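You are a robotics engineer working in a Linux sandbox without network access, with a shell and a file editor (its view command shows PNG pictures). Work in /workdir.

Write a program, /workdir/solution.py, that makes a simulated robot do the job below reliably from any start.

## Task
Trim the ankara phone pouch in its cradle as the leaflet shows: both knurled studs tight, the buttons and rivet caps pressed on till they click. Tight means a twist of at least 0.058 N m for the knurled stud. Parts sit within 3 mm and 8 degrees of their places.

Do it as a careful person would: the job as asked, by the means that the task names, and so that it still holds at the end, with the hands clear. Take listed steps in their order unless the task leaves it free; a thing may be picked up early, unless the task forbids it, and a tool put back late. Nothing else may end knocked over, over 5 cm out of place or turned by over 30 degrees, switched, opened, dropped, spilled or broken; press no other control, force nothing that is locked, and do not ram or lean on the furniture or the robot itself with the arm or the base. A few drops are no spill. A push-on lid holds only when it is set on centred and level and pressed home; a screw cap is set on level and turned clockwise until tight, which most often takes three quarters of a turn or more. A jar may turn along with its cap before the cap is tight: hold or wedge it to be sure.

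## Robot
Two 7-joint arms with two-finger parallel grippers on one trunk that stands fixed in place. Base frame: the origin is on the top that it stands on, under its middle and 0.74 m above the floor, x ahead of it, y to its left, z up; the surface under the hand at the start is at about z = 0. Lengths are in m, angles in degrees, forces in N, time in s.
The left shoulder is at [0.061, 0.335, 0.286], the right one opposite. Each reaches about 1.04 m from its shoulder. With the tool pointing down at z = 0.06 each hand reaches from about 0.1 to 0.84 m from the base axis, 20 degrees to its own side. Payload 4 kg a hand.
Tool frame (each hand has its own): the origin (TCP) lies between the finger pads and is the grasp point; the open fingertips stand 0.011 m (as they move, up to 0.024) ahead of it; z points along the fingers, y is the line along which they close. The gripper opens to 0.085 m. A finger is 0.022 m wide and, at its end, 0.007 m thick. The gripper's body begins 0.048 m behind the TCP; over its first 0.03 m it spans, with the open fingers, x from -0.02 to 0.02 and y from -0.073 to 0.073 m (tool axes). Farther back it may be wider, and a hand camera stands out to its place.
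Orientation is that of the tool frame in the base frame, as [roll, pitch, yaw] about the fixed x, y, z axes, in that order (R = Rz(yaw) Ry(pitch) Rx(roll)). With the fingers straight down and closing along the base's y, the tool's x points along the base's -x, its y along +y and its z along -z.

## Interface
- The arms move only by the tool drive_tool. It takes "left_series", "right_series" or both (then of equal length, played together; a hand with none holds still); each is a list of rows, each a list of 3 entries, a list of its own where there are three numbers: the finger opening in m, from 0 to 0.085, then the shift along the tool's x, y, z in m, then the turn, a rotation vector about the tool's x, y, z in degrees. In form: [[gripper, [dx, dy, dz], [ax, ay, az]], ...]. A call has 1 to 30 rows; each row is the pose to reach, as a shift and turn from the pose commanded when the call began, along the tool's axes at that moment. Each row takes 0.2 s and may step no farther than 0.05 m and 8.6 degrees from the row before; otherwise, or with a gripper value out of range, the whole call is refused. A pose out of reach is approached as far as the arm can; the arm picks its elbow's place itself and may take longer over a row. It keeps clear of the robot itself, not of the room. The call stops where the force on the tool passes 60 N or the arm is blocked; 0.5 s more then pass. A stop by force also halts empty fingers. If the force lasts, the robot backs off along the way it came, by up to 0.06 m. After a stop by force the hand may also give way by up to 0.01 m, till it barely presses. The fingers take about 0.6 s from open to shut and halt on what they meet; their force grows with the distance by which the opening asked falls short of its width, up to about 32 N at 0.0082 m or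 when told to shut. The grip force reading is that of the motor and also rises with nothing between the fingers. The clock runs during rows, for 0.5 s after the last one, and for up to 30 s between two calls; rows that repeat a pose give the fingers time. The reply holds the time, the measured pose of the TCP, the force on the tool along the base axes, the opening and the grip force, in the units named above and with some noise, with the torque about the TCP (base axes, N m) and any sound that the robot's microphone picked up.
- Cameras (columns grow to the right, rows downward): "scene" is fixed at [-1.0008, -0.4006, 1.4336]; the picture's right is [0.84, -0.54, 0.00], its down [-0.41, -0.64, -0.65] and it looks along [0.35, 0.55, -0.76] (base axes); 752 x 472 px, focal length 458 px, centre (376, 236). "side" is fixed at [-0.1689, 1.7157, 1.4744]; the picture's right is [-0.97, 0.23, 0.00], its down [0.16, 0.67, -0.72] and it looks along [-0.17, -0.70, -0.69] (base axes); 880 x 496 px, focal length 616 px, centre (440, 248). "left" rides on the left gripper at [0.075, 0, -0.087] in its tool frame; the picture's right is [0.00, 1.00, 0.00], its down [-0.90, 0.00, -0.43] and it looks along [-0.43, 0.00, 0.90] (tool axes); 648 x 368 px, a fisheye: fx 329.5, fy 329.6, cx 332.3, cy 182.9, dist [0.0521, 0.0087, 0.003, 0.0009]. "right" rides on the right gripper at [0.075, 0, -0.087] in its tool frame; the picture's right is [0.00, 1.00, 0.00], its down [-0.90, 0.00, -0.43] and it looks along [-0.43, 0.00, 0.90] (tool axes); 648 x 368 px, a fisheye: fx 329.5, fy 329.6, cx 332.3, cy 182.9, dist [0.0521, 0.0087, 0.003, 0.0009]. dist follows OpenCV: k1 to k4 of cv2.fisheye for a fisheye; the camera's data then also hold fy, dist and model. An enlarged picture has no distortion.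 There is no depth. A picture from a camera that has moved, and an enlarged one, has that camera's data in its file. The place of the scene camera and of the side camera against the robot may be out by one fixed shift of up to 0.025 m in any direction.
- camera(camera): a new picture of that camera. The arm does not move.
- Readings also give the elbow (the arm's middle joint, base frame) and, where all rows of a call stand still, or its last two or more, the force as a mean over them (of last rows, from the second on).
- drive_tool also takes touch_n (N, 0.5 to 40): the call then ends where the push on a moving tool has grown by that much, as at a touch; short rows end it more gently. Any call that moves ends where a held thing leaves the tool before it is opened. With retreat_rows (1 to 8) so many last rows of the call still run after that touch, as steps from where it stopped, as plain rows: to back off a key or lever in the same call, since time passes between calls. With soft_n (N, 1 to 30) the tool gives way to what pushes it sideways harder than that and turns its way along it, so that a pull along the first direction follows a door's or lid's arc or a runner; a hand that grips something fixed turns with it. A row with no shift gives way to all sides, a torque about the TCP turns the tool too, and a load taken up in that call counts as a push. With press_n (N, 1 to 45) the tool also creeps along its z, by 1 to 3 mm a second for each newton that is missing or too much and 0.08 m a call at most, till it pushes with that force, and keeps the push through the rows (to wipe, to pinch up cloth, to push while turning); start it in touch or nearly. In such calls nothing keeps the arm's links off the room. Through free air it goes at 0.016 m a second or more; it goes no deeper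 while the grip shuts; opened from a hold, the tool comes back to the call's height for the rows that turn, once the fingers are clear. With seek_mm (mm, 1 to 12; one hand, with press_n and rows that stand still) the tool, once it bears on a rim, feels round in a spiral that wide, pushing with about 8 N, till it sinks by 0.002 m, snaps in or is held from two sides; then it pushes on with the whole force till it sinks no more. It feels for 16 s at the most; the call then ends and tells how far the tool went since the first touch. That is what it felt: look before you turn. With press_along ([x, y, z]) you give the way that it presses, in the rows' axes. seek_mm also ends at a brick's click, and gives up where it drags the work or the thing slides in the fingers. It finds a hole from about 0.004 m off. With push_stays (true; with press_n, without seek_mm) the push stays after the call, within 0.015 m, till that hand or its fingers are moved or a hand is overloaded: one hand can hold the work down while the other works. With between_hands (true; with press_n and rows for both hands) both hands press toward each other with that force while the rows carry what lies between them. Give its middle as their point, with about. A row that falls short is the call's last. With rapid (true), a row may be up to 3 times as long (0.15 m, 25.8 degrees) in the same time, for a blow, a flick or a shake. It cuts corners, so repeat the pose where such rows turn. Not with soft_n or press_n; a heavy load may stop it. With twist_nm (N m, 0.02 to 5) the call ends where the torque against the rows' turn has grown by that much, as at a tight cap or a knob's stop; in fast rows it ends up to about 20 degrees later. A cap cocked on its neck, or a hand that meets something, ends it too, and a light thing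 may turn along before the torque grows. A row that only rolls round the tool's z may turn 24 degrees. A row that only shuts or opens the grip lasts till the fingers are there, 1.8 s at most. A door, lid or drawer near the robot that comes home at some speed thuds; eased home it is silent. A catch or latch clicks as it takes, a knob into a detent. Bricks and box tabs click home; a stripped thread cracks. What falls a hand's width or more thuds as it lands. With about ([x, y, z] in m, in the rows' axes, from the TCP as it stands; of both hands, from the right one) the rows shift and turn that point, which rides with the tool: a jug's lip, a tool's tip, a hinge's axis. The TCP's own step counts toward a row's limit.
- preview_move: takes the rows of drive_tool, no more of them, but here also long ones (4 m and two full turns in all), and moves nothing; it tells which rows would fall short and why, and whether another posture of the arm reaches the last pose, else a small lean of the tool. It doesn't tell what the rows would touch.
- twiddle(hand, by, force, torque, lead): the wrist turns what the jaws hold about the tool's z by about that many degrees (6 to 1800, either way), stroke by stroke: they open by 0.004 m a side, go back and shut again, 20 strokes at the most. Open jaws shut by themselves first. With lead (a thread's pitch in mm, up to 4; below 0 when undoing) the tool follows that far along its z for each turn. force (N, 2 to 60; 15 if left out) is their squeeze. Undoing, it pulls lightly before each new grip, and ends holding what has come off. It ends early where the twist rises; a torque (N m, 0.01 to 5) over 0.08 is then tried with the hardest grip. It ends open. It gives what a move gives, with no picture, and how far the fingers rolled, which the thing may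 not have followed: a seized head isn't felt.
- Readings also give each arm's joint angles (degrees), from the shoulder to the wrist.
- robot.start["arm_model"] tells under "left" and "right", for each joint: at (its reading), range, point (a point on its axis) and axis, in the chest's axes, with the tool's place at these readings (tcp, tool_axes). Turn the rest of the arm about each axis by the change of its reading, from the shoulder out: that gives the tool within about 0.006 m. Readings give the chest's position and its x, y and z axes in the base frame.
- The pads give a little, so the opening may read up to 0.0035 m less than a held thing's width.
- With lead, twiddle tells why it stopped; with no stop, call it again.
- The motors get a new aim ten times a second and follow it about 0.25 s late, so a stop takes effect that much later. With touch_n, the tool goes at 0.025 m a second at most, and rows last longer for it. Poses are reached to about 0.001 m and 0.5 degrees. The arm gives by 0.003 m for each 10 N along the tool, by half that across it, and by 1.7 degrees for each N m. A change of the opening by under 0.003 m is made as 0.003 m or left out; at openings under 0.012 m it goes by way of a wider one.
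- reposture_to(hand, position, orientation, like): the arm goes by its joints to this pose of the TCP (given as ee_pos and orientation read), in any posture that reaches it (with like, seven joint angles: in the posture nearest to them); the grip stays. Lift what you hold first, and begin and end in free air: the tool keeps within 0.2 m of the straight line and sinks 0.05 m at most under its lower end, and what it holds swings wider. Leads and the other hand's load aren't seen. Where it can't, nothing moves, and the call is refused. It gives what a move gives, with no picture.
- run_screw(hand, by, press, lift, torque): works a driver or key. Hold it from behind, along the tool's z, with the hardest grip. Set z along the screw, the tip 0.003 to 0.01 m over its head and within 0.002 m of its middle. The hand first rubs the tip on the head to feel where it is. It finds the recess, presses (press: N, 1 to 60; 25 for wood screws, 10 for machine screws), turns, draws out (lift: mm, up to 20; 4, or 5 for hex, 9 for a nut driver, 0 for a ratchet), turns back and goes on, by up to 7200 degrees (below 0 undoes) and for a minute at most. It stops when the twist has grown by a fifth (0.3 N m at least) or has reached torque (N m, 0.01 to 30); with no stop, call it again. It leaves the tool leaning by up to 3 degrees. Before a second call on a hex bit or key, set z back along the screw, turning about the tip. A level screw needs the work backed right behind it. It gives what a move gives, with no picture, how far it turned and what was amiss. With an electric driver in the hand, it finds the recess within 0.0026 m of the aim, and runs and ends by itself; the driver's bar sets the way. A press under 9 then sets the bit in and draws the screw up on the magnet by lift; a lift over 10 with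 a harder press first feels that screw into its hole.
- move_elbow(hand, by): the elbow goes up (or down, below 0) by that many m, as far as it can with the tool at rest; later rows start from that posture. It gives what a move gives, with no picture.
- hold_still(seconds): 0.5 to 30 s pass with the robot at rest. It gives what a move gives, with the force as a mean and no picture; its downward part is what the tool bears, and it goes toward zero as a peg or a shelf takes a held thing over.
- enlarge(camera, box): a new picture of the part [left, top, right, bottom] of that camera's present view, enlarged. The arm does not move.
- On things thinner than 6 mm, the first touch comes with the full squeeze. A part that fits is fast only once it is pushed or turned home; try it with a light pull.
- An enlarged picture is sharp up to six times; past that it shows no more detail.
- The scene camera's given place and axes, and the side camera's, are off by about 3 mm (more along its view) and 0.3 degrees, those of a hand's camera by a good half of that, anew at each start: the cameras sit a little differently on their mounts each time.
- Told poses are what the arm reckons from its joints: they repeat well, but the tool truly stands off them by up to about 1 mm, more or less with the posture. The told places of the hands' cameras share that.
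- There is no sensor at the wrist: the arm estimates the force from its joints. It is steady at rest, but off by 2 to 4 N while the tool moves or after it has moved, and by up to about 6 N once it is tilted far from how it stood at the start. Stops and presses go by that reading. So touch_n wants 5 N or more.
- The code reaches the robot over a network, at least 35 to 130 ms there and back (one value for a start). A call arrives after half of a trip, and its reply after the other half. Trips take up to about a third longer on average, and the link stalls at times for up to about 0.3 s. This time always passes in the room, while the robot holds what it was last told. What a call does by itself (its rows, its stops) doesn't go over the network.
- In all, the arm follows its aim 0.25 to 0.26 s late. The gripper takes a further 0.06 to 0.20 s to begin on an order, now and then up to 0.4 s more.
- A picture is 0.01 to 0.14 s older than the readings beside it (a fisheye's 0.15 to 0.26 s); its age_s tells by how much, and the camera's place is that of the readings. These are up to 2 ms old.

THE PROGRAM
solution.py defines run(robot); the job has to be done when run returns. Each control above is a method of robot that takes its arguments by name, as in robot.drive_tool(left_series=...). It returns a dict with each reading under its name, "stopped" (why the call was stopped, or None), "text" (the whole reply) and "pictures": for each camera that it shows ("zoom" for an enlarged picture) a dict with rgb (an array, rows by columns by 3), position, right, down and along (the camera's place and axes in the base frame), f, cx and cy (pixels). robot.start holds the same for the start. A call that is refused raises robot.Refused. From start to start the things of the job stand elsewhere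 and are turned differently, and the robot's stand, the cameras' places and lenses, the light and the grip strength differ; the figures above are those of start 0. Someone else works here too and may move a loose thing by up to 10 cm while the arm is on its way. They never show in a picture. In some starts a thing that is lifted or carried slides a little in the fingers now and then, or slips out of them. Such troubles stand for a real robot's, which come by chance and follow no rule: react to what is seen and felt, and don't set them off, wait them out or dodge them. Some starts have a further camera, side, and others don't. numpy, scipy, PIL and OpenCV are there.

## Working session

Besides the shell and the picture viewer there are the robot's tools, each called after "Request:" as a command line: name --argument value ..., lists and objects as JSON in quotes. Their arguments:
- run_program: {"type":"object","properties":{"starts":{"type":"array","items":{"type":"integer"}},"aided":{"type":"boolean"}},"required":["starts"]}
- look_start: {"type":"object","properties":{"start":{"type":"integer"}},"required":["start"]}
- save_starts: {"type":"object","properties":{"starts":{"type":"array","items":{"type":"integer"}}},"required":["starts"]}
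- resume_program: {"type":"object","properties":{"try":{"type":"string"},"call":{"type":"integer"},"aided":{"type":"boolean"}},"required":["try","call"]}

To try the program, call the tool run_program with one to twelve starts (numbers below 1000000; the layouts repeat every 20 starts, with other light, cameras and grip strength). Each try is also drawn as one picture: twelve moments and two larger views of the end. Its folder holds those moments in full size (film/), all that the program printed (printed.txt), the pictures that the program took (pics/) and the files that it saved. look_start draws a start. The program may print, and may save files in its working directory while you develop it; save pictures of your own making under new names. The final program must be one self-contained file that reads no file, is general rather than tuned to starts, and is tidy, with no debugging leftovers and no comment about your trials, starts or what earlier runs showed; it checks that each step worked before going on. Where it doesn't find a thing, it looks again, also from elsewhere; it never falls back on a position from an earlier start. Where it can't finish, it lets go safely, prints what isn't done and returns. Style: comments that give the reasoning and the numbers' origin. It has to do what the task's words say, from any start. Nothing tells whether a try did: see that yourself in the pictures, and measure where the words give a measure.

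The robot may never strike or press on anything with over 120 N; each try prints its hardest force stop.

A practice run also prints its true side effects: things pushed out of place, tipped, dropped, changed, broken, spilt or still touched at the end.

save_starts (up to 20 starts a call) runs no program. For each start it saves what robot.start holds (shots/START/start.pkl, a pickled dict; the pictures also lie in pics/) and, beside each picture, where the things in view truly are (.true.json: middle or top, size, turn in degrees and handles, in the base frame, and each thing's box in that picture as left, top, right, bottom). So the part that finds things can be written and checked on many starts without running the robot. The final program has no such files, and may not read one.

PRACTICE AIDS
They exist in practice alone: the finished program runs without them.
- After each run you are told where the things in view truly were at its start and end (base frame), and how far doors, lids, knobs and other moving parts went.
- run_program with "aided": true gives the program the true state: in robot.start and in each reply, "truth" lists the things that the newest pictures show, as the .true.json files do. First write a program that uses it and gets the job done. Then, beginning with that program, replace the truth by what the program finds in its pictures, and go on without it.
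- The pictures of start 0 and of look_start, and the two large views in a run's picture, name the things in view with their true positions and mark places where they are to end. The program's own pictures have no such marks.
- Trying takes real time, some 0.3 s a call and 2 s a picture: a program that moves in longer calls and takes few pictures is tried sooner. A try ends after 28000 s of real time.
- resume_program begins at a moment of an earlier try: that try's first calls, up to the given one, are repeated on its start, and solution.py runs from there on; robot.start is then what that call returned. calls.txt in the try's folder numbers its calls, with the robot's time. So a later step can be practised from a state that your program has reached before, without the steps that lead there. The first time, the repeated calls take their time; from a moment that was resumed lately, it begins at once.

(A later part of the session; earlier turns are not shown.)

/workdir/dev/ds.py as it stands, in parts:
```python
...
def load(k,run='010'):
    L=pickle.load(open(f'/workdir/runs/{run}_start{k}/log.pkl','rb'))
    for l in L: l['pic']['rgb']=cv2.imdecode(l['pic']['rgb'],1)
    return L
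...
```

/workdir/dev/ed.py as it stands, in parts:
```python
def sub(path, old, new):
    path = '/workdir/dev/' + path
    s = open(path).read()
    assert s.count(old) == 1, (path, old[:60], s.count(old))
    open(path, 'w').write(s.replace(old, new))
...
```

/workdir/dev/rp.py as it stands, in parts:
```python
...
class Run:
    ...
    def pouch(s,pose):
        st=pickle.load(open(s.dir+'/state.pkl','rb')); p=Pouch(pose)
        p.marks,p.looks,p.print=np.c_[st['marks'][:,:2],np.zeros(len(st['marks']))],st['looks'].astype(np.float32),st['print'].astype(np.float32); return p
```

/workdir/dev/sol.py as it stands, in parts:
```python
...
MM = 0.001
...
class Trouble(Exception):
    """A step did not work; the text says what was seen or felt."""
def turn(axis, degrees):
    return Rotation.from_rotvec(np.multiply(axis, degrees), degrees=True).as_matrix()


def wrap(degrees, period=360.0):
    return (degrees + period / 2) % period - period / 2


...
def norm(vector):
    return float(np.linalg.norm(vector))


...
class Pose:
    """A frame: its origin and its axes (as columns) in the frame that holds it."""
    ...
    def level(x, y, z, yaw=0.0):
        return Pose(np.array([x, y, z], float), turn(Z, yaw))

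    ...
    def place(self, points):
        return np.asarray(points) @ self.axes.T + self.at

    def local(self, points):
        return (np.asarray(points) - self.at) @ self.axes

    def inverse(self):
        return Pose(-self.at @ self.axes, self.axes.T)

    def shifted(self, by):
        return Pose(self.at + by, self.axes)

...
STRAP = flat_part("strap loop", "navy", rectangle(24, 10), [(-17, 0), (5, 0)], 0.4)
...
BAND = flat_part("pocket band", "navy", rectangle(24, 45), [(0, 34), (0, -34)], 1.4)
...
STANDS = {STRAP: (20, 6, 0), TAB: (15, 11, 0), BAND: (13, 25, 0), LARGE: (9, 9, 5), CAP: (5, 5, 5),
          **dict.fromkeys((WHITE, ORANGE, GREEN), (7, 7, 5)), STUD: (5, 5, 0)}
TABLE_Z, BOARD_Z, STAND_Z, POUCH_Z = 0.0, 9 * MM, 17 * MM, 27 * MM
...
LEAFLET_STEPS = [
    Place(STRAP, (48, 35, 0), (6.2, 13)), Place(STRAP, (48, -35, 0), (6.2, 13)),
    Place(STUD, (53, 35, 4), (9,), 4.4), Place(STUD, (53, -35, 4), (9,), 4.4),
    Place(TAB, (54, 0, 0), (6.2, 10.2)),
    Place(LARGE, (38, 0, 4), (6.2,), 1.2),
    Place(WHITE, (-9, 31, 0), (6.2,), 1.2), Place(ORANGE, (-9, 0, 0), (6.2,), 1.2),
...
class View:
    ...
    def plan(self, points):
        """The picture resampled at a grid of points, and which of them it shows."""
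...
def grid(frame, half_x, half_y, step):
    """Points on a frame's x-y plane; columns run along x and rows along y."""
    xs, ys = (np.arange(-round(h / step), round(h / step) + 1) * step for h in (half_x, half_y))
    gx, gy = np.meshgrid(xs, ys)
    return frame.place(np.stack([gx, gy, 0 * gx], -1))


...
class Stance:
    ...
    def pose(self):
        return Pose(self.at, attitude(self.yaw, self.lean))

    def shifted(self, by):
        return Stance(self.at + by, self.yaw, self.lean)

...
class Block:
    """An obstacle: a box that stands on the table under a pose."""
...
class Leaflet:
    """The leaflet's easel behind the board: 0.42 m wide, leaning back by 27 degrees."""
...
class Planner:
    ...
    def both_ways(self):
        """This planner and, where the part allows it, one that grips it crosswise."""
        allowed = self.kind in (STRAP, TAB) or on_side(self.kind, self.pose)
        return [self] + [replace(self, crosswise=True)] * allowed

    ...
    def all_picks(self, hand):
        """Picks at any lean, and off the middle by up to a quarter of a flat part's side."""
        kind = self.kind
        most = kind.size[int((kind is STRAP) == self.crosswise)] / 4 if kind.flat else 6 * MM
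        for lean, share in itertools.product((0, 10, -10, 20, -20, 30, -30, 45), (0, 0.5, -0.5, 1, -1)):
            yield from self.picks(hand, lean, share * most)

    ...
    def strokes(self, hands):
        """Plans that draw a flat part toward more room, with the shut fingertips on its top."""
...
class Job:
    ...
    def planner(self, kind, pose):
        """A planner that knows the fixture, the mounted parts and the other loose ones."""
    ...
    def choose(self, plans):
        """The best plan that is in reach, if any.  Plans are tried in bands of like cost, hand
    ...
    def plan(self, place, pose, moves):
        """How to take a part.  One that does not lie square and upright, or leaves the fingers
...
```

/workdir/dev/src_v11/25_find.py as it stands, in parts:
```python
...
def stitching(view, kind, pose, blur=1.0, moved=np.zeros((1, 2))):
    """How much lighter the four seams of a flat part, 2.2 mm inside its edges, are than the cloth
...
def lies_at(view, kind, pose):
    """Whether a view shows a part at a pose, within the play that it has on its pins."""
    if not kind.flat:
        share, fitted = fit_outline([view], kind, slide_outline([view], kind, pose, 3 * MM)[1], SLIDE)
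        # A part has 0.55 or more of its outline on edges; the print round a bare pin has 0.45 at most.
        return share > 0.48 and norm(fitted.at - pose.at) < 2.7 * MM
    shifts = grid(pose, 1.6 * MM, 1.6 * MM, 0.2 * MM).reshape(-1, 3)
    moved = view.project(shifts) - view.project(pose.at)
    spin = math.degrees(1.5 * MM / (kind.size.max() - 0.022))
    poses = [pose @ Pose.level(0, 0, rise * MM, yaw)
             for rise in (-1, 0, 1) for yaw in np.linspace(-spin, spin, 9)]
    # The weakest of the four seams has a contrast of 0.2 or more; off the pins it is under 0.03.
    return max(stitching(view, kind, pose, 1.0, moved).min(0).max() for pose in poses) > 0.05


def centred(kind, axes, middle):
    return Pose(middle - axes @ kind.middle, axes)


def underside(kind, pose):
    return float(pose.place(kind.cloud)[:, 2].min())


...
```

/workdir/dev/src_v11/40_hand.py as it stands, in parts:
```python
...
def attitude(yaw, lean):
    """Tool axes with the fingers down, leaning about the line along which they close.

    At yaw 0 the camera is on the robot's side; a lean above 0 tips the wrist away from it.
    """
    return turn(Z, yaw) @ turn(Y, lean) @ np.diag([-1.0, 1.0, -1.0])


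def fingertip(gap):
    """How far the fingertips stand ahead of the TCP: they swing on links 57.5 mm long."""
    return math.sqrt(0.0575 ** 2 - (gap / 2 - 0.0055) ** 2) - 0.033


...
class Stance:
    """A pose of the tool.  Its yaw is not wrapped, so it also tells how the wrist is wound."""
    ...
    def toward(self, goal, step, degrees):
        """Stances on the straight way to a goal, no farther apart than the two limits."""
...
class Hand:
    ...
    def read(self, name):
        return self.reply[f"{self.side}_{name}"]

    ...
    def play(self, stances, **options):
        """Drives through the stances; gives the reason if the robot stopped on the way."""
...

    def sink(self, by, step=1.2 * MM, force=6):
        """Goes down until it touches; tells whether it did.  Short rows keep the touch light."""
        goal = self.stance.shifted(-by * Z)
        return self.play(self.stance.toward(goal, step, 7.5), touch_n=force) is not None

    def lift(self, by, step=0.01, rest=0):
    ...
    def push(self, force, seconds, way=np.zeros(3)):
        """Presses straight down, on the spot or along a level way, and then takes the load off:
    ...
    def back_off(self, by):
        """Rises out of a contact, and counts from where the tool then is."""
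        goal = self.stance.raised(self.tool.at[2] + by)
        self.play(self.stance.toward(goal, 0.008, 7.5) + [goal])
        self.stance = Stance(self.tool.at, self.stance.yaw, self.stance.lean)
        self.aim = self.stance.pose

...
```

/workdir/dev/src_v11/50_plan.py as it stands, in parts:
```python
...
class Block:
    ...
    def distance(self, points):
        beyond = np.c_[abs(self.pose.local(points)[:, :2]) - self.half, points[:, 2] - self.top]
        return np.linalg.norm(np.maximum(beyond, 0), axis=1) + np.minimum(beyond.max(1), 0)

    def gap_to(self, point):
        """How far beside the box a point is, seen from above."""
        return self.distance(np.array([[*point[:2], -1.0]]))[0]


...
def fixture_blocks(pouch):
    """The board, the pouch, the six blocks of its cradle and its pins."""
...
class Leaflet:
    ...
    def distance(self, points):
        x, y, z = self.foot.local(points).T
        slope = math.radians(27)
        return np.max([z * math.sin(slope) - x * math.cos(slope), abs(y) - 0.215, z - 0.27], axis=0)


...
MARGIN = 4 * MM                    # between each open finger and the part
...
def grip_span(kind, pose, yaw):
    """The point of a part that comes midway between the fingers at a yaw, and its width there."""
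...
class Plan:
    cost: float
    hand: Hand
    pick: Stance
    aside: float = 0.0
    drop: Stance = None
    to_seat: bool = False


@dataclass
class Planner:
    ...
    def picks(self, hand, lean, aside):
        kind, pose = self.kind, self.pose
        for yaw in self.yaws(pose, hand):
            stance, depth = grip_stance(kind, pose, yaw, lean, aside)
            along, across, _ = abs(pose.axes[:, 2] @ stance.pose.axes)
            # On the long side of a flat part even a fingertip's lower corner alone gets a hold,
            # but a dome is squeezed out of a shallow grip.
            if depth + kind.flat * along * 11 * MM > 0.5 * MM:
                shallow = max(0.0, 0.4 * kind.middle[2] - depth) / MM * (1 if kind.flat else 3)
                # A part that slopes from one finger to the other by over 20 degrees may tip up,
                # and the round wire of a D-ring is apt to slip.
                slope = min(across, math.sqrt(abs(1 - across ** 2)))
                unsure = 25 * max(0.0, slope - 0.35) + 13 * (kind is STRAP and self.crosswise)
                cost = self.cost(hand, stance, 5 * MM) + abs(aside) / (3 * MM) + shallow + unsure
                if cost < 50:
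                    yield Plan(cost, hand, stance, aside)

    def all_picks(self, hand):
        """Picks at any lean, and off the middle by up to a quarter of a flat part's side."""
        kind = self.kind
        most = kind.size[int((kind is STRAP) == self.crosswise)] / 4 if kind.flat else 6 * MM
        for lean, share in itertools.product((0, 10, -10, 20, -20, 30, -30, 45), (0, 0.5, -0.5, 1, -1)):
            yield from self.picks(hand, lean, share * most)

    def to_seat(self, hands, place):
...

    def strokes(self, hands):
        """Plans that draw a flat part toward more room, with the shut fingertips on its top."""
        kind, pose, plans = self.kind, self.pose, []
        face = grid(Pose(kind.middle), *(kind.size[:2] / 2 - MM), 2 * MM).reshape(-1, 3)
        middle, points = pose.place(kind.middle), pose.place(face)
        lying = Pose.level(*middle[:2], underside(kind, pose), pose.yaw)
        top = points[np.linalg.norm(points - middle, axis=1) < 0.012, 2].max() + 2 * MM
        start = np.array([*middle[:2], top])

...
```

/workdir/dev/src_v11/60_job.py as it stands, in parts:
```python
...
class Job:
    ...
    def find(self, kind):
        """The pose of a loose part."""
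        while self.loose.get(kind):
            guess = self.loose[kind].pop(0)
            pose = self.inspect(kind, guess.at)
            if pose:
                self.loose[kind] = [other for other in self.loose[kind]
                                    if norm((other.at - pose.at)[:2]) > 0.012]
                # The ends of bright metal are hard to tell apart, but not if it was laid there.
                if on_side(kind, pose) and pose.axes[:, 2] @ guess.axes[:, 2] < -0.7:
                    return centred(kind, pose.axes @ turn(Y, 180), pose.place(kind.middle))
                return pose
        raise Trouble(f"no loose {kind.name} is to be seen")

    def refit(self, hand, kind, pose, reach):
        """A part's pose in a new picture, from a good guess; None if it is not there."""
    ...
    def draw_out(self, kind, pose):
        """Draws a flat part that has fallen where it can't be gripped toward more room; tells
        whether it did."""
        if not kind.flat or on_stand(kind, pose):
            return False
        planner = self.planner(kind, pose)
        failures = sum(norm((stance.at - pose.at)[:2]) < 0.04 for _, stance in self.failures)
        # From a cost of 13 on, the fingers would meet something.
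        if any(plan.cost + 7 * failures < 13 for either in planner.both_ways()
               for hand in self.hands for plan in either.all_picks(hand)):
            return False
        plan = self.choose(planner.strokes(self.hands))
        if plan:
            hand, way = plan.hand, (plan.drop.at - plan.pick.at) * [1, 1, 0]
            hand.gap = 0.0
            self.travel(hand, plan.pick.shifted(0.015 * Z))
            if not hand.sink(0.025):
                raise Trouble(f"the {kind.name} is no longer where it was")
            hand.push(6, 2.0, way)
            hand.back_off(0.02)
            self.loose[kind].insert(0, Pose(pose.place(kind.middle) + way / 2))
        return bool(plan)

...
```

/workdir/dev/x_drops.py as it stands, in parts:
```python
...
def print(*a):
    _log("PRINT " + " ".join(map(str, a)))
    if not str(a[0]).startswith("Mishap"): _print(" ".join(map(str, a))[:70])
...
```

```bash
cd /workdir && cat dev/src/00_head.py dev/src/10_parts.py; cat dev/t_plan.py; cat dev/x_drops.py dev/x_band.py
```

```text
"""Trim the ankara phone pouch as its leaflet shows.

The leaflet's order is: two strap loops, two knurled studs, the closing tab, the large
button, three covered buttons, the pocket band and two rivet caps.  Every part goes the
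same way: it is found in survey pictures, measured from two sides close up, gripped,
measured again in the fingers over its pin, set down by touch, checked in a new picture,
and then screwed or pressed home.

Lengths are in m and angles in degrees.  Sizes of parts and fingers were measured in
enlarged hand-camera pictures; every place comes from the pictures of the present run.
"""
import copy
import itertools
import math
from dataclasses import dataclass, field, replace

import cv2
import numpy as np
from scipy.optimize import least_squares
from scipy.spatial import cKDTree
from scipy.spatial.transform import Rotation

MM = 0.001
X, Y, Z = np.eye(3)


class Trouble(Exception):
    """A step did not work; the text says what was seen or felt."""


def turn(axis, degrees):
    return Rotation.from_rotvec(np.multiply(axis, degrees), degrees=True).as_matrix()


def wrap(degrees, period=360.0):
    return (degrees + period / 2) % period - period / 2


def ramp(value, low, high):
    return np.clip((value - low) / (high - low), 0.0, 1.0)


def norm(vector):
    return float(np.linalg.norm(vector))


@dataclass
class Pose:
    """A frame: its origin and its axes (as columns) in the frame that holds it."""
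    at: np.ndarray
    axes: np.ndarray = field(default_factory=lambda: np.eye(3))

    @staticmethod
    def level(x, y, z, yaw=0.0):
        return Pose(np.array([x, y, z], float), turn(Z, yaw))

    @property
    def yaw(self):
        return math.degrees(math.atan2(self.axes[1, 0], self.axes[0, 0]))

    @property
    def tilt(self):
        return math.degrees(math.acos(np.clip(self.axes[2, 2], -1.0, 1.0)))

    def place(self, points):
        return np.asarray(points) @ self.axes.T + self.at

    def local(self, points):
        return (np.asarray(points) - self.at) @ self.axes

    def inverse(self):
        return Pose(-self.at @ self.axes, self.axes.T)

    def shifted(self, by):
        return Pose(self.at + by, self.axes)

    def nudged(self, step):
        """Shifted by step[:3] and turned about its origin by the rotation vector step[3:]."""
        return Pose(self.at + step[:3], turn(step[3:], 1.0) @ self.axes)

    def __matmul__(self, inner):
        return Pose(self.place(inner.at), self.axes @ inner.axes)


# ------------------------------------------------------------------------------- parts

def circle(radius, z, x=0.0, y=0.0, count=32):
    angles = np.linspace(0, 2 * np.pi, count, endpoint=False)
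    return np.c_[x + radius * np.cos(angles), y + radius * np.sin(angles), np.full(count, z)] * MM


@dataclass(eq=False)
class Kind:
    """A kind of thing.  Its frame stands in the middle of its underside, z up."""
    name: str
    colour: str
    bodies: list           # clouds of points, each the corners of a convex body
    rings: list            # (circle, +1 on the top or -1 underneath): holes and prints
    flat: bool = False
    metal: bool = False
    snaps: bool = False    # it is pressed onto its pin

    def __post_init__(self):
        self.cloud = np.concatenate(self.bodies)
        self.size = np.ptp(self.cloud, axis=0)
        self.middle = np.array([0.0, 0.0, self.size[2] / 2])

    def seam(self, inset):
        """40 points on each side of a rectangle that lies so far inside the top's edge."""
        corners = np.c_[rectangle(*(self.size[:2] / 2 - inset)), np.full(4, self.size[2])]
        return np.linspace(corners, np.roll(corners, -1, 0), 50, axis=1)[:, 5:-5].reshape(-1, 3)


def turned(profile, x=0.0, y=0.0, count=48):
    """A turned body, from its (radius, height) profile in mm."""
    return np.concatenate([circle(r, z, x, y, count) for r, z in profile])


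def domed_part(name, colour, radius, height, dome, chamfer=0.5, marks=(2.5,)):
    """A button or cap: a drum, its lower edge broken, under an elliptic dome."""
    profile = [(radius - chamfer, 0), (radius, chamfer)] + [
        (radius * math.cos(a) + 0.01, height - dome * (1 - math.sin(a)))
        for a in np.radians(range(0, 91, 15))]
    return Kind(name, colour, [turned(profile)], [(circle(r, 0), -1) for r in marks],
                metal=colour == "chrome", snaps=True)


def flat_part(name, colour, corners, holes, rounding):
    """A 4 mm thick patch with 5 mm holes and rounded edges."""
    edge = [(1.6 + rounding * math.sin(a), z + side * rounding * (1 - math.cos(a)))
            for z, side in ((0, 1), (4, -1)) for a in np.radians([0, 45, 90])]
    body = np.concatenate([turned(edge, x, y, 16)
                           for x, y in corners - (1.6 + rounding) * np.sign(corners)])
    return Kind(name, colour, [body], [(circle(2.5, 4, x, y, 16), 1) for x, y in holes], True)


def rectangle(half_x, half_y):
    return [(half_x, half_y), (-half_x, half_y), (-half_x, -half_y), (half_x, -half_y)]


STRAP = flat_part("strap loop", "navy", rectangle(24, 10), [(-17, 0), (5, 0)], 0.4)
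TAB = flat_part("closing tab", "yellow", [(34, 20), (-21.5, 20), (-34, 13), (-34, -13),
                                          (-21.5, -20), (34, -20)], [(-16, 0), (22, 0)], 1.1)
BAND = flat_part("pocket band", "navy", rectangle(24, 45), [(0, 34), (0, -34)], 1.4)
STUD = Kind("knurled stud", "yellow",
            [turned([(4.5, 0), (7.0, 3), (7.25, 3.5), (7.25, 11.4), (7.0, 12)])],
            [(circle(2.3, 12), 1), (circle(2.9, 0), -1), (circle(4.0, 0), -1)], metal=True)
LARGE = domed_part("large button", "navy", 13.5, 11, 3)
WHITE, ORANGE, GREEN = (domed_part(colour + " button", colour, 10.5, 10, 3)
                        for colour in ("white", "orange", "green"))
CAP = domed_part("rivet cap", "chrome", 7, 8.4, 2.4, 0.9, (3.05, 6.1))
KINDS = STRAP, STUD, TAB, LARGE, WHITE, ORANGE, GREEN, BAND, CAP
D_RING = np.roll(circle(11.5, 2, x=28), 8, axis=0)[:17]       # along a strap's brass wire

# Half the sides of the stands that the parts lie on at first, and the height of any peg, in mm.
STANDS = {STRAP: (20, 6, 0), TAB: (15, 11, 0), BAND: (13, 25, 0), LARGE: (9, 9, 5), CAP: (5, 5, 5),
          **dict.fromkeys((WHITE, ORANGE, GREEN), (7, 7, 5)), STUD: (5, 5, 0)}

TABLE_Z, BOARD_Z, STAND_Z, POUCH_Z = 0.0, 9 * MM, 17 * MM, 27 * MM
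LEVELS = TABLE_Z, BOARD_Z, STAND_Z, POUCH_Z, POUCH_Z + 4 * MM

# The pouch's frame lies in the middle of its top, x toward the tab's end and y toward the
# dotted stripe.  Its 4 mm pins have pointed tips; the two threaded posts are only chamfered.
CLOTH = Kind("pouch", "cloth", [np.c_[rectangle(90, 50), np.zeros(4)] * MM], [], True)
PIN_PLACES = [(-58, 34, 9.7), (-58, -34, 9.7), (-9, 31, 6.2), (-9, 0, 6.2), (-9, -31, 6.2),
              (31, 35, 6.2), (31, -35, 6.2), (38, 0, 10.2), (76, 0, 6.2)]
PINS = Kind("pins", "white",
            [turned([(2, 0), (2, h - 2.5), (0.9, h)], x, y, 16) for x, y, h in PIN_PLACES]
            + [turned([(2, 0), (2, 12.2), (1.3, 13)], 53, y, 16) for y in (35, -35)], [])


@dataclass(eq=False)
class Place:
    """Where a part belongs.  All in mm: its seat in the pouch's frame, the heights of its
    pins above the seat, and how high it rests there before it is fastened."""
    kind: Kind
    seat: tuple
    pins: tuple
    loose: float = 0.0

    def on(self, pouch):
        return pouch @ Pose.level(*np.multiply(self.seat, MM))

    def holds(self, pouch, pose):
        """Whether a part at a pose sits on this place's pins.  A round part's middle can be
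        there in no other way, which is well, since the tilt of bright metal is hard to see."""
        error = self.on(pouch).inverse() @ pose
        x, y, z = (error.place(self.kind.middle) - self.kind.middle) / MM
        askew = wrap(error.yaw, 180 if self.kind is BAND else 360)
        square = not self.kind.flat or (error.tilt < 5 and abs(askew) < 5)
        return square and math.hypot(x, y) < 2.5 and -3 < z < self.loose + 2.5


LEAFLET_STEPS = [
    Place(STRAP, (48, 35, 0), (6.2, 13)), Place(STRAP, (48, -35, 0), (6.2, 13)),
    Place(STUD, (53, 35, 4), (9,), 4.4), Place(STUD, (53, -35, 4), (9,), 4.4),
    Place(TAB, (54, 0, 0), (6.2, 10.2)),
    Place(LARGE, (38, 0, 4), (6.2,), 1.2),
    Place(WHITE, (-9, 31, 0), (6.2,), 1.2), Place(ORANGE, (-9, 0, 0), (6.2,), 1.2),
    Place(GREEN, (-9, -31, 0), (6.2,), 1.2),
    Place(BAND, (-58, 0, 0), (9.7, 9.7)),
    Place(CAP, (-58, 34, 4), (5.7,), 2.0), Place(CAP, (-58, -34, 4), (5.7,), 2.0)]
import sys,time,pickle,types; sys.path.insert(0,'/workdir/dev')
from sol import *
import sol
R=types.SimpleNamespace(start=pickle.load(open('/workdir/shots/0/start.pkl','rb')))
job=Job(R); job.pouch=types.SimpleNamespace(pose=Pose.level(.302,.15,.027,-90))
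job.leaflet=Leaflet.__new__(Leaflet); job.leaflet.foot=Pose.level(.54,.15,0)
job.in_reach=lambda *a: True
job.stands=[Block(job.pouch.pose.inverse()@Pose.level(.40,.10,.017,-90),(.02,.006),.017)]
def f(s): return "(%.0f,%.0f,%.0f y%.0f l%.0f)"%(*(s.at*1e3),s.yaw,s.lean)
for name,place,pose in [
  ("strap on stand",LEAFLET_STEPS[0],centred(STRAP,turn(Z,-90)@turn(X,37),np.array([.386,.10,.0165]))),
  ("strap flat beside stand",LEAFLET_STEPS[0],Pose.level(.382,.10,.009,-90)),
  ("strap between",LEAFLET_STEPS[0],Pose.level(.375,.10,.009,-80)),
  ("tab on block",LEAFLET_STEPS[4],centred(TAB,turn(Z,0)@turn(Y,18),np.array([.385,.20,.020]))),
  ("band on pouch edge",LEAFLET_STEPS[9],centred(BAND,turn(Z,-90)@turn(X,25),np.array([.375,.17,.026]))),
  ("band by pouch",LEAFLET_STEPS[9],Pose.level(.39,.19,.009,0)),
  ("band dead zone",LEAFLET_STEPS[9],Pose.level(.288,.346,.009,90)),
  ("band on pins",LEAFLET_STEPS[9],centred(BAND,turn(Z,-90)@turn(X,-8),np.array([.331,.179,.032]))),
  ("strap ring on pouch",LEAFLET_STEPS[0],centred(STRAP,turn(Z,-126)@turn(Y,-29),np.array([.364,.171,.022]))),
  ("tab on pouch edge",LEAFLET_STEPS[4],centred(TAB,turn(Z,-104)@turn(X,-35),np.array([.352,.14,.028]))),
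  ("strap by post",LEAFLET_STEPS[0],Pose.level(.3501,.1376-.0405,.027,-89.7)),
  ("strap by post2",LEAFLET_STEPS[0],Pose.level(.3501,.097-.0132,.027,-89.7)),
  ("cap dead zone2",LEAFLET_STEPS[10],Pose.level(.305,.35,.009,0)),
  ("cap dead zone",LEAFLET_STEPS[10],Pose.level(.33,.35,.009,0)),
  ("stud by block",LEAFLET_STEPS[2],centred(STUD,turn(Z,90)@turn(Y,90),np.array([.370,.096,.01625]))),
  ][10:]:
    t=time.time(); pl=job.planner(place.kind,pose); c=min([q.cost for e in pl.both_ways() for h in job.hands for q in e.all_picks(h)]+[40])
    st=job.choose(pl.strokes(job.hands)); t1=time.time()-t
    try: p=job.plan(place,pose,0); s="%.1f %s %s %s a%.0f seat%d"%(p.cost,p.hand.side,f(p.pick),f(p.drop),p.aside*1e3,p.to_seat)
    except Trouble as e: s=str(e)
    print(name,"pick %.1f"%c,"stroke",st and "%.1f %s %s"%(st.cost,f(st.pick),f(st.drop)),"%.1fs"%t1,"\n    ",s,"%.1fs"%(time.time()-t-t1))


# ---- practice only: lets go of parts in mid-carry, to exercise the recovery
_DROP = dict(left=0, rng=None, on=False)
class _Injected(Exception): pass
_travel0 = Job.travel
def _travel(s, hand, goal, step=0.04, rest=2):
    rng = _DROP["rng"]
    if hand.load and _DROP["on"] and _DROP["left"] > 0:
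        _DROP["left"] -= 1
        s.clear_way_for(hand)
        path = [hand.stance]
        for g in s.route(hand.stance, goal):
            if not g.near(path[-1], 3 * MM, 0.1): path += path[-1].toward(g, step, 7.5)
        k = int(rng.integers(1, len(path) - 1))
        path = path[1:k + 3]
        if len(path) > 12: hand.play(path[:-12]); k -= len(path) - 12; path = path[-12:]
        rows = hand.rows(path)
        for row in rows[k - 1:]: row[0] = hand.load.width + 5 * MM
        hand.gap = rows[-1][0]
        hand.note(s.robot.drive_tool(**{hand.side + "_series": rows})); hand.resync()
        _log("INJECT %s at %s" % (_fmt(hand.load.kind), _fmt(path[k - 1])))
        raise _Injected()
    _travel0(s, hand, goal, step, rest)
Job.travel = _travel
_sd = Job.set_down
def _set_down(s, *a):
    _DROP["on"] = True
    try: _sd(s, *a)
    finally: _DROP["on"] = False
Job.set_down = _set_down
Job.screw_home = lambda s, hand, place: None
def print(*a):
    _log("PRINT " + " ".join(map(str, a)))
    if not str(a[0]).startswith("Mishap"): _print(" ".join(map(str, a))[:70])
def _experiment(robot):
    _DROP["rng"] = np.random.default_rng(int(robot.start["pictures"]["right"]["rgb"].sum()))
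    job = Job(robot)
    job.persist(job.prepare)
    for step, count in _STEPS.items():
        place, first = LEAFLET_STEPS[step], 0
        _DROP["left"] = count
        while True:
            t0, n0 = _S["t"], _S["n"]
            job.heard, job.failures, job.astray = job.right.clicks + job.left.clicks, [], False
            result = "FAILED"
            for job.attempt in range(first, 7):
                try:
                    if job.attempt: job.free_hands(); job.survey()
                    job.fit(place); result = "ok"; break
                except _Injected: result = "again"; break
                except (Trouble, robot.Refused) as trouble: print(f"Mishap: {trouble}")
            if first or result == "FAILED":
                _log("RESULT %s %s attempts %d time %.0f from %d%s" % (_fmt(place), result, job.attempt, _S["t"] - t0, n0, _truth([place], 0) if result == "FAILED" else ""))
            first = 1
            if result != "again": break
        if result == "FAILED":
            print("failed", _fmt(place))
            if place.kind.flat: break
            job.free_hands(); job.done.append(place); job.survey()
    job.free_hands()

_STEPS = {6: 0, 7: 0, 8: 0, 9: 5}
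```

```bash
cd /workdir && cat > /tmp/e1.py <<'EOF'
import sys; sys.path.insert(0,'/workdir/dev')
from ed import sub
sub('src/25_find.py','''    # The weakest of the four seams has a contrast of 0.2 or more; off the pins it is under 0.03.
    return max(stitching(view, kind, pose, 1.0, moved).min(0).max() for pose in poses) > 0.05''',
'''    # The weakest of the four seams has a contrast of 0.15 or more; off a pin it has 0.06 at most.
    return max(stitching(view, kind, pose, 1.0, moved).min(0).max() for pose in poses) > 0.1''')
sub('src/50_plan.py','''                cost = self.cost(hand, stance, 5 * MM) + abs(aside) / (3 * MM) + shallow + unsure
''','''                lopsided = abs(aside) / MM / (5 if kind.flat else 3)
                cost = self.cost(hand, stance, 5 * MM) + lopsided + shallow + unsure
''')
sub('src/50_plan.py','''        """Picks at any lean, and off the middle by up to a quarter of a flat part's side."""
        kind = self.kind
        most = kind.size[int((kind is STRAP) == self.crosswise)] / 4 if kind.flat else 6 * MM
        for lean, share in itertools.product((0, 10, -10, 20, -20, 30, -30, 45), (0, 0.5, -0.5, 1, -1)):
            yield from self.picks(hand, lean, share * most)
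''','''        """Picks at any lean, and off the middle: on a flat part up to 9 mm from its corner."""
        side = self.kind.size[int((self.kind is STRAP) == self.crosswise)]
        most, count = (side / 2 - 9 * MM, 7) if self.kind.flat else (6 * MM, 5)
        for lean, aside in itertools.product((0, 10, -10, 20, -20, 30, -30, 45),
                                             np.linspace(-most, most, count)):
            yield from self.picks(hand, lean, aside)
''')
sub('src/60_job.py','''                    return centred(kind, pose.axes @ turn(Y, 180), pose.place(kind.middle))
                return pose
''','''                    return centred(kind, pose.axes @ turn(Y, 180), pose.place(kind.middle))
                # The height of a part that leans is a few mm unsure, but it is not in the board.
                on_board = fixture_blocks(self.pouch.pose)[0].gap_to(pose.at) < -kind.size.max() / 2
                return pose.shifted(max(0.0, on_board * BOARD_Z - underside(kind, pose)) * Z)
''')
EOF
python3 /tmp/e1.py && bash dev/build.sh && cat dev/t_nom.py | head -30; grep -a "find\b\|find(" runs/027_start26/trace.txt | tail -8; grep -a "find\b\|find(" runs/027_start29/trace.txt | tail -8
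```

```text
import sys,time,pickle,types; sys.path.insert(0,'/workdir/dev')
from sol import *
def f(s): return "y%.0f l%.0f"%(s.yaw,s.lean)
for st,(dx,dy) in ((0,(0,0)),(4,(-.05,.05)),(5,(0,.05)),(7,(0,.1)),(11,(-.05,0))):
    R=types.SimpleNamespace(start=pickle.load(open(f'/workdir/shots/{st}/start.pkl','rb')))
    job=Job(R); job.pouch=types.SimpleNamespace(pose=Pose.level(.302+dx,.15+dy,.027,-89.7))
    job.leaflet=Leaflet.__new__(Leaflet); job.leaflet.foot=Pose.level(.54+dx,.15+dy,0)
    job.in_reach=lambda *a: True
    at=[(.362,-.021,-90),(.362,-.116,-90),None,None,(.287,-.041,-90),(.287,-.115,0),(.272,.305,0),(.272,.415,0),(.272,.36,0),(.377,.34,-90),(.352,.415,0),(.407,.415,0)]
    poses=[a and Pose.level(a[0]+dx,a[1]+dy,.017,a[2]) for a in at]
    out=[]
    for i,(place,pose) in enumerate(zip(LEAFLET_STEPS,poses)):
        job.loose={}
        for p2,q in list(zip(LEAFLET_STEPS,poses))[i+1:]:
            if q: job.loose.setdefault(p2.kind,[]).append(q.shifted(.004*Z))
        if pose and i>4:
            p=job.plan(place,pose,0); out.append("%s %.1f %s %s>%.0f a%.0f"%(place.kind.name[:3],p.cost,p.hand.side[0],f(p.pick),p.drop.yaw,p.aside*1e3))
        job.done.append(place)
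    print(st," | ".join(out))
```

```bash
cd /workdir && ls runs | grep 027; grep -a -n "measure\|plan\b\|PRINT\|draw" runs/027_start26/trace.txt | tail -24 | cut -c1-190; echo; grep -a -n "measure\|plan\b\|PRINT\|draw" runs/027_start29/trace.txt | tail -14 | cut -c1-190; python3 dev/t_nom.py
```

```text
027_start23
027_start26
027_start29
027_start31
188: 354   490   measure [V,V] [V,V] pocket [302.8, 207.4, 29.0] -> None  TRUE [334, 264, 18] y-90.0 t17
190: 359   495   measure [V,V] [V,V] pocket [332.7, 262.8, 21.0] -> P(334.0,263.3,15.8 y89.8 t18.8)  TRUE [334, 264, 18] y-90.0 t17 cpu2.5 q=0.16,0.10
194: 366   516  draw_out  pocket P(334.0,263.3,15.8 y89.8 t18.8) -> True  TRUE [334, 265, 18] y-90.0 t17
196: 372   526   measure [V,V] [V,V] pocket [334.0, 281.4, 17.7] -> P(333.9,264.0,15.6 y90.0 t18.9)  TRUE [334, 265, 18] y-90.0 t17 cpu2.5 q=0.22,0.10
200: 372   526 PRINT Mishap: there is no room to grip the pocket band
216: 416   586   measure [V,V] [V,V] pocket [302.6, 207.5, 28.9] -> None  TRUE [334, 265, 18] y-90.0 t17
218: 421   591   measure [V,V] [V,V] pocket [329.7, 263.4, 21.0] -> P(334.0,262.6,14.9 y90.2 t18.3)  TRUE [334, 265, 18] y-90.0 t17 cpu2.7 q=0.11,0.07
222: 428   615  draw_out  pocket P(334.0,262.6,14.9 y90.2 t18.3) -> True  TRUE [333, 266, 18] y-90.0 t16
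224: 434   628   measure [V,V] [V,V] pocket [334.0, 280.7, 16.8] -> P(334.1,263.3,15.1 y89.5 t17.9)  TRUE [333, 266, 18] y-90.0 t16 cpu2.9 q=0.19,0.10
228: 434   628 PRINT Mishap: there is no room to grip the pocket band
245: 473   687   measure [V,V] [V,V] pocket [302.7, 207.7, 29.2] -> None  TRUE [333, 266, 18] y-90.0 t16
247: 478   692   measure [V,V] [V,V] pocket [329.6, 266.2, 21.0] -> P(332.2,263.9,14.1 y90.2 t18.0)  TRUE [333, 266, 18] y-90.0 t16 cpu2.8 q=0.20,0.15
251: 485   714  draw_out  pocket P(332.2,263.9,14.1 y90.2 t18.0) -> True  TRUE [333, 267, 18] y-91.0 t16 cpu1.8
253: 491   723   measure [V,V] [V,V] pocket [332.1, 282.0, 16.0] -> None  TRUE [333, 267, 18] y-91.0 t16 cpu3.0 q=0.19,0.15
255: 497   735   measure [V,V] [V,V] pocket [323.6, -108.8, 21.0] -> None  TRUE [333, 267, 18] y-91.0 t16 cpu2.8 q=0.13,0.10
257: 502   742   measure [V,V] [V,V] pocket [350.6, -33.8, 21.0] -> None  TRUE [333, 267, 18] y-91.0 t16 cpu2.6 q=0.12,0.06
259: 507   750   measure [V,V] [V,V] pocket [401.6, -111.8, 21.0] -> None  TRUE [333, 267, 18] y-91.0 t16
261: 507   750 PRINT Mishap: no loose pocket band is to be seen
277: 546   803   measure [V,V] [V,V] pocket [303.2, 207.7, 28.9] -> None  TRUE [333, 267, 18] y-91.0 t16
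279: 551   808   measure [V,V] [V,V] pocket [330.2, 266.1, 21.0] -> P(334.2,264.8,15.6 y89.1 t18.2)  TRUE [333, 267, 18] y-91.0 t16 cpu2.7 q=0.13,0.09
283: 558   830  draw_out  pocket P(334.2,264.8,15.6 y89.1 t18.2) -> True  TRUE [333, 267, 17] y-91.0 t16
285: 564   842   measure [V,V] [V,V] pocket [334.5, 282.9, 17.5] -> P(334.6,265.0,15.8 y89.5 t18.8)  TRUE [333, 267, 17] y-91.0 t16 cpu2.8 q=0.17,0.14
289: 564   842 PRINT Mishap: there is no room to grip the pocket band
291: 564   842 PRINT failed pocket0

219: 420   596  draw_out  pocket P(332.6,368.6,16.1 y89.4 t16.8) -> True  TRUE [333, 368, 17] y-91.0 t16
221: 425   604   measure [V,V] [V,V] pocket [332.8, 386.7, 18.0] -> P(332.7,369.3,15.6 y89.3 t16.7)  TRUE [333, 368, 17] y-91.0 t16 cpu2.7 q=0.16,0.13
225: 425   604 PRINT Mishap: there is no room to grip the pocket band
242: 469   666   measure [V,V] [V,V] pocket [303.1, 309.4, 29.0] -> None  TRUE [333, 368, 17] y-91.0 t16
244: 474   672   measure [V,V] [V,V] pocket [330.3, 367.9, 21.0] -> P(333.3,367.4,15.3 y89.3 t16.6)  TRUE [333, 368, 17] y-91.0 t16 cpu2.8 q=0.19,0.15
248: 480   688  draw_out  pocket P(333.3,367.4,15.3 y89.3 t16.6) -> True  TRUE [333, 368, 17] y-91.0 t16
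250: 485   693   measure [V,V] [V,V] pocket [333.5, 385.5, 17.3] -> P(333.0,367.8,15.4 y89.4 t17.9)  TRUE [333, 368, 17] y-91.0 t16 cpu2.7 q=0.11,0.09
254: 485   693 PRINT Mishap: there is no room to grip the pocket band
271: 529   756   measure [V,V] [V,V] pocket [303.1, 309.2, 28.9] -> None  TRUE [333, 368, 17] y-91.0 t16
273: 534   762   measure [V,V] [V,V] pocket [330.4, 367.9, 21.0] -> P(331.2,367.8,15.4 y88.9 t17.0)  TRUE [333, 368, 17] y-91.0 t16 cpu2.9 q=0.16,0.09
277: 540   779  draw_out  pocket P(331.2,367.8,15.4 y88.9 t17.0) -> True  TRUE [333, 369, 17] y-91.0 t15
279: 545   785   measure [V,V] [V,V] pocket [331.5, 385.9, 17.3] -> P(331.1,368.8,14.7 y89.1 t16.7)  TRUE [333, 369, 17] y-91.0 t15 cpu2.7 q=0.20,0.12
283: 545   785 PRINT Mishap: there is no room to grip the pocket band
285: 545   785 PRINT failed pocket0
0 lar 0.0 l y-165 l0>-165 a0 | whi 0.0 r y-135 l0>-135 a0 | ora 2.0 l y-165 l-6>-165 a0 | gre 2.8 r y-150 l6>-150 a-4 | poc 4.4 l y-180 l0>-180 a0 | riv 0.0 l y-165 l0>-165 a0 | riv 1.6 l y-105 l6>-105 a0
4 lar 0.0 l y-165 l0>-165 a0 | whi 1.5 r y-135 l6>-135 a0 | ora 4.8 l y-165 l-12>-165 a-4 | gre 6.3 l y-165 l-18>-165 a-4 | poc 7.9 l y-180 l-12>-180 a0 | riv 1.8 l y-90 l6>-90 a0 | riv 6.3 l y-165 l-18>-165 a-4
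5 lar 0.0 l y-165 l0>-165 a0 | whi 1.5 r y-135 l6>-135 a0 | ora 2.0 l y-165 l-6>-165 a0 | gre 2.0 l y-165 l-6>-165 a0 | poc 6.4 l y-180 l-6>-180 a0 | riv 0.0 l y-165 l0>-165 a0 | riv 2.0 l y-180 l-6>-180 a0
7 lar 0.0 l y-165 l0>-165 a0 | whi 3.3 l y-165 l-6>-165 a4 | ora 1.3 l y-180 l0>-180 a4 | gre 2.0 l y-195 l-6>-195 a0 | poc 6.4 l y-180 l-6>-180 a0 | riv 0.0 l y-165 l0>-165 a0 | riv 3.5 l y-165 l-12>-165 a0
11 lar 0.0 l y-165 l0>-165 a0 | whi 0.0 r y-135 l0>-135 a0 | ora 6.3 l y-165 l-18>-165 a-4 | gre 1.5 r y-165 l6>-165 a0 | poc 6.4 l y-180 l-6>-180 a0 | riv 0.0 l y-165 l0>-165 a0 | riv 3.5 l y-180 l-12>-180 a0
```

```bash
cd /workdir && cat > dev/t_plan2.py <<'EOF'
import sys,time,pickle,types; sys.path.insert(0,'/workdir/dev')
from sol import *
def f(s): return "(%.0f,%.0f,%.0f y%.0f l%.0f)"%(*(s.at*1e3),s.yaw,s.lean)
def mk(st,dx,dy,ndone):
    R=types.SimpleNamespace(start=pickle.load(open(f'/workdir/shots/{st}/start.pkl','rb')))
    job=Job(R); job.pouch=types.SimpleNamespace(pose=Pose.level(.302+dx,.15+dy,.027,-90))
    job.leaflet=Leaflet.__new__(Leaflet); job.leaflet.foot=Pose.level(.54+dx,.15+dy,0)
    job.in_reach=lambda *a: True
    at=[(.362,-.021,-90),(.362,-.116,-90),None,None,(.287,-.041,-90),(.287,-.115,0),(.272,.305,0),(.272,.415,0),(.272,.36,0),(.377,.34,-90),(.352,.415,0),(.407,.415,0)]
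    for i,(place,a) in enumerate(zip(LEAFLET_STEPS,at)):
        if i<ndone: job.done.append(place)
        if not a: continue
        p=Pose.level(a[0]+dx,a[1]+dy,.017,a[2])
        if i<=ndone:
            x,y,peg=np.multiply(STANDS[place.kind],MM); job.stands.append(Block(job.pouch.pose.inverse()@p,(x,y),STAND_Z+peg))
        else: job.loose.setdefault(place.kind,[]).append(p.shifted(.004*Z))
    return job
def lift(job,kind,pose): return pose.shifted(max(0,BOARD_Z-underside(kind,pose))*Z)
cases=[("band26",6,0,0,9,Pose(np.array([.334,.2633,.0158]),turn(X,-18.8)@turn(Z,90))),
 ("band29",9,0,.1,9,Pose(np.array([.3326,.3686,.0161]),turn(X,-16.8)@turn(Z,90))),
 ("band mid block",6,0,0,9,Pose(np.array([.304,.2633,.0158]),turn(X,-18.8)@turn(Z,90))),
 ("band on pins",6,0,0,9,centred(BAND,turn(Z,-90)@turn(X,-8),np.array([.331,.209,.034]))),
 ("band by pouch",6,0,0,9,Pose.level(.39,.19,.009,0)),
 ("band on stand edge",6,0,0,9,Pose(np.array([.372,.300,.012]),turn(X,12)@turn(Z,90))),
]
for name,st,dx,dy,n,pose in cases:
    job=mk(st,dx,dy,n); place=LEAFLET_STEPS[n]; pose=lift(job,place.kind,pose)
    t=time.time(); pl=job.planner(place.kind,pose); c=min([q.cost for e in pl.both_ways() for h in job.hands for q in e.all_picks(h)]+[40])
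    s_=job.choose(pl.strokes(job.hands)); t1=time.time()-t
    try: p=job.plan(place,pose,0); s="%.1f %s %s %s a%.0f seat%d"%(p.cost,p.hand.side,f(p.pick),f(p.drop),p.aside*1e3,p.to_seat)
    except Trouble as e: s=str(e)
    print(name,"z%.1f"%(pose.at[2]*1e3),"pick %.1f"%c,"stroke",s_ and "%.1f %s %s"%(s_.cost,f(s_.pick),f(s_.drop)),"%.1fs"%t1,"\n    ",s,"%.1fs"%(time.time()-t-t1))
EOF
python3 dev/t_plan2.py
```

```text
band26 z16.3 pick 8.4 stroke 4.0 (334,264,48 y-135 l0) (364,281,37 y-135 l0) 1.4s 
     33.0 left (378,264,35 y-180 l-30) (422,144,67 y-215 l-30) a36 seat0 1.3s
band29 z16.1 pick 7.2 stroke 3.0 (333,369,47 y-180 l0) (333,404,38 y-180 l0) 0.9s 
     30.1 left (367,369,32 y-180 l0) (414,250,69 y-185 l0) a36 seat0 0.9s
band mid block z16.3 pick 40.0 stroke 12.6 (304,264,48 y-135 l0) (334,281,37 y-135 l0) 1.1s 
     there is no room to grip the pocket band 1.2s
band on pins z32.0 pick 5.4 stroke 3.0 (331,209,62 y-135 l0) (314,239,54 y-135 l0) 2.2s 
     21.5 left (358,209,50 y-180 l-10) (414,150,69 y-185 l0) a24 seat0 1.1s
band by pouch z9.0 pick 40.0 stroke 2.0 (390,190,37 y-135 l0) (425,190,37 y-135 l0) 2.5s 
     45.9 right (390,190,32 y-90 l0) (302,208,50 y-180 l0) a0 seat1 1.3s
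band on stand edge z13.7 pick 7.2 stroke 2.0 (372,300,44 y-180 l0) (372,265,37 y-180 l0) 2.0s 
     28.0 left (337,300,32 y-180 l0) (414,150,69 y-185 l0) a-36 seat0 1.1s
```

```bash
cd /workdir && cat > /tmp/e2.py <<'EOF'
import sys; sys.path.insert(0,'/workdir/dev')
from ed import sub
s=open('dev/src/50_plan.py').read()
i=s.index('    def strokes(self, hands):')
s=s[:i]+'''    def escape(self, hands, points, way):
        """(cost, distance) of the best place to grip a flat part at, if it is slid along a way.
        points lie in its middle plane."""
        def overlap(points):
            return sum(np.sum(block.distance(points) < -0.5 * MM) for block in self.blocks)

        lying = Pose.level(*self.pose.at[:2], underside(self.kind, self.pose), self.pose.yaw)
        ends = [(math.inf, 0.0)]
        for far in np.arange(10, 71, 10) * MM:
            if overlap(points + far * way) > overlap(points):
                break
            there = lying.shifted(far * way)
            tries = itertools.product(replace(self, pose=there).both_ways(), hands, (0, 12))
            cramped = min((plan.cost for planner, hand, lean in tries
                           for plan in planner.picks(hand, lean, 0.0)), default=40)
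            propped = bool(overlap(there.place(self.pose.local(points))))
            ends.append((cramped + 6 * propped + far / (10 * MM), far))
        return min(ends)

    def sweeps(self, hands, start, end, yaws, leans, cost, on_top):
        """Plans that take the shut fingertips along a line."""
        for hand, yaw, lean in itertools.product(hands, yaws, leans):
            yaw = hand.easy_yaw + wrap(yaw - hand.easy_yaw)
            line = [Stance(tip - attitude(yaw, lean)[:, 2] * fingertip(0.0), yaw, lean)
                    for tip in np.linspace(start, end, 6)]
            room = max(self.cost(hand, stance, 2 * MM, shut=True) for stance in line)
            yield Plan(cost + room + lean / 4, hand, line[0], drop=line[-1], on_top=on_top)

    def strokes(self, hands):
        """Plans that slide a flat part toward more room with the shut fingertips: from behind an
        edge or, less surely, by pressing on its top."""
        kind, pose, plans = self.kind, self.pose, []
        points = pose.place(grid(Pose(kind.middle), *(kind.size[:2] / 2 - MM), 2 * MM).reshape(-1, 3))
        middle, ground = pose.place(kind.middle), underside(kind, pose)
        top = points[np.linalg.norm(points - middle, axis=1) < 0.012, 2].max() + 2 * MM
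        for angle in range(0, 360, 30):
            heading = pose.yaw + angle
            way = turn(Z, heading) @ X
            cost, far = self.escape(hands, points, way)
            if cost >= 20:
                continue
            if angle % 90 == 0:
                # The fingers' narrow sides are upright, and stand 11 mm off their middle.
                centre, width = grip_span(kind, pose, heading - 90)
                start = np.array([*centre[:2], ground + 2 * MM]) - (width / 2 + 11 * MM + MARGIN) * way
                plans += self.sweeps(hands, start, start + (far + MARGIN) * way,
                                     (heading, heading + 180), (0,), cost, False)
            # Down a slope of over 25 degrees the fingertips mostly slide, and the part stays.  Else
            # it follows about half of a stroke; over 35 mm the fingertips would run off it.
            cost += 6 + 30 * max(0.0, way @ pose.axes[:, 2] - 0.3)
            end = np.array([*middle[:2], ground + kind.size[2]]) + min(2 * far, 35 * MM) * way
            plans += self.sweeps(hands, np.array([*middle[:2], top]), end,
                                 pose.yaw + np.arange(0, 360, 45), (0, 12), cost, True)
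        return [plan for plan in plans if plan.cost < 30]
'''
s=s.replace('''    to_seat: bool = False
''','''    to_seat: bool = False
    on_top: bool = False       # of a stroke: it draws the part by its top
''')
open('dev/src/50_plan.py','w').write(s)
sub('src/60_job.py','''        """Draws a flat part that has fallen where it can't be gripped toward more room; tells
        whether it did."""''','''        """Slides a flat part that has fallen where it can't be gripped toward more room; tells
        whether it did."""''')
sub('src/60_job.py','''            if not hand.sink(0.025):
                raise Trouble(f"the {kind.name} is no longer where it was")
            hand.push(6, 2.0, way)
            hand.back_off(0.02)
            self.loose[kind].insert(0, Pose(pose.place(kind.middle) + way / 2))
''','''            touched = hand.sink(0.025 if plan.on_top else 0.018)
            if not plan.on_top:
                hand.back_off(MM * touched)
                hand.feel(way, step=4 * MM, force=10)
            elif touched:
                hand.push(6, 2.0, way)
            hand.back_off(0.02)
            self.loose[kind].insert(0, Pose(pose.place(kind.middle) + way / 2))
''')
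sub('src/40_hand.py','''    def sink(self, by, step=1.2 * MM, force=6):
        """Goes down until it touches; tells whether it did.  Short rows keep the touch light."""
        goal = self.stance.shifted(-by * Z)
        return self.play(self.stance.toward(goal, step, 7.5), touch_n=force) is not None
''','''    def feel(self, way, step, force):
        """Goes along a way until it touches; tells whether it did."""
        goal = self.stance.shifted(way)
        return self.play(self.stance.toward(goal, step, 7.5), touch_n=force) is not None

    def sink(self, by, step=1.2 * MM, force=6):
        """Feels its way down.  Short rows keep the touch light."""
        return self.feel(-by * Z, step, force)
''')
EOF
python3 /tmp/e2.py && bash dev/build.sh && sed -i 's/"%.1f %s %s"%(s_.cost,/"top%d %.1f %s %s"%(s_.on_top,s_.cost,/' dev/t_plan2.py && python3 dev/t_plan2.py; sed -i 's/\]\[10:\]:/][:12]:/; s/"%.1f %s %s"%(st.cost,/"top%d %.1f %s %s"%(st.on_top,st.cost,/' dev/t_plan.py; python3 dev/t_plan.py | grep -v "^     "
```

```text
band26 z16.3 pick 8.4 stroke top0 7.7 (274,264,35 y-180 l0) (348,264,35 y-180 l0) 1.7s 
     33.0 left (378,264,35 y-180 l-30) (422,144,67 y-215 l-30) a36 seat0 1.1s
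band29 z16.1 pick 7.2 stroke top1 9.0 (333,369,47 y-180 l0) (333,404,38 y-180 l0) 1.1s 
     30.1 left (367,369,32 y-180 l0) (414,250,69 y-185 l0) a36 seat0 0.9s
band mid block z16.3 pick 40.0 stroke top0 14.2 (244,264,35 y-180 l0) (318,264,35 y-180 l0) 1.4s 
     there is no room to grip the pocket band 1.1s
band on pins z32.0 pick 5.4 stroke top1 9.5 (331,209,62 y-135 l0) (314,239,54 y-135 l0) 2.6s 
     21.5 left (358,209,50 y-180 l-10) (414,150,69 y-185 l0) a24 seat0 1.3s
band by pouch z9.0 pick 40.0 stroke top0 7.0 (390,130,35 y-90 l0) (390,204,35 y-90 l0) 3.1s 
     45.9 right (390,190,32 y-90 l0) (302,208,50 y-180 l0) a0 seat1 1.3s
band on stand edge z13.7 pick 7.2 stroke top0 4.0 (432,300,35 y-180 l0) (388,300,35 y-180 l0) 2.5s 
     28.0 left (337,300,32 y-180 l0) (414,150,69 y-185 l0) a-36 seat0 1.1s
strap on stand pick 13.0 stroke top1 11.0 (386,100,48 y-135 l0) (386,135,37 y-135 l0) 2.4s 
strap flat beside stand pick 13.0 stroke top0 6.0 (382,139,35 y-90 l0) (382,75,35 y-90 l0) 2.2s 
strap between pick 13.0 stroke top1 11.7 (375,100,37 y-170 l0) (381,66,37 y-170 l0) 1.5s 
tab on block pick 0.0 stroke top0 4.0 (385,235,34 y-90 l0) (385,191,34 y-90 l0) 3.7s 
band on pouch edge pick 0.0 stroke None 0.7s 
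band by pouch pick 40.0 stroke top1 8.0 (390,190,37 y-135 l0) (425,190,37 y-135 l0) 2.0s 
band dead zone pick 1.9 stroke top0 3.3 (348,346,35 y-180 l0) (334,346,35 y-180 l0) 1.2s 
band on pins pick 2.4 stroke top1 13.0 (331,179,60 y-135 l0) (366,179,52 y-135 l0) 0.8s 
strap ring on pouch pick 32.6 stroke top1 9.0 (364,171,54 y-171 l0) (392,150,37 y-171 l0) 2.0s 
tab on pouch edge pick 29.1 stroke top1 10.0 (352,140,61 y-194 l0) (376,165,44 y-194 l0) 2.0s 
strap by post pick 16.2 stroke top0 4.0 (350,42,53 y-90 l0) (350,86,53 y-90 l0) 2.1s 
strap by post2 pick 2.0 stroke top0 2.5 (350,123,53 y-90 l0) (350,109,53 y-90 l0) 2.2s 
```

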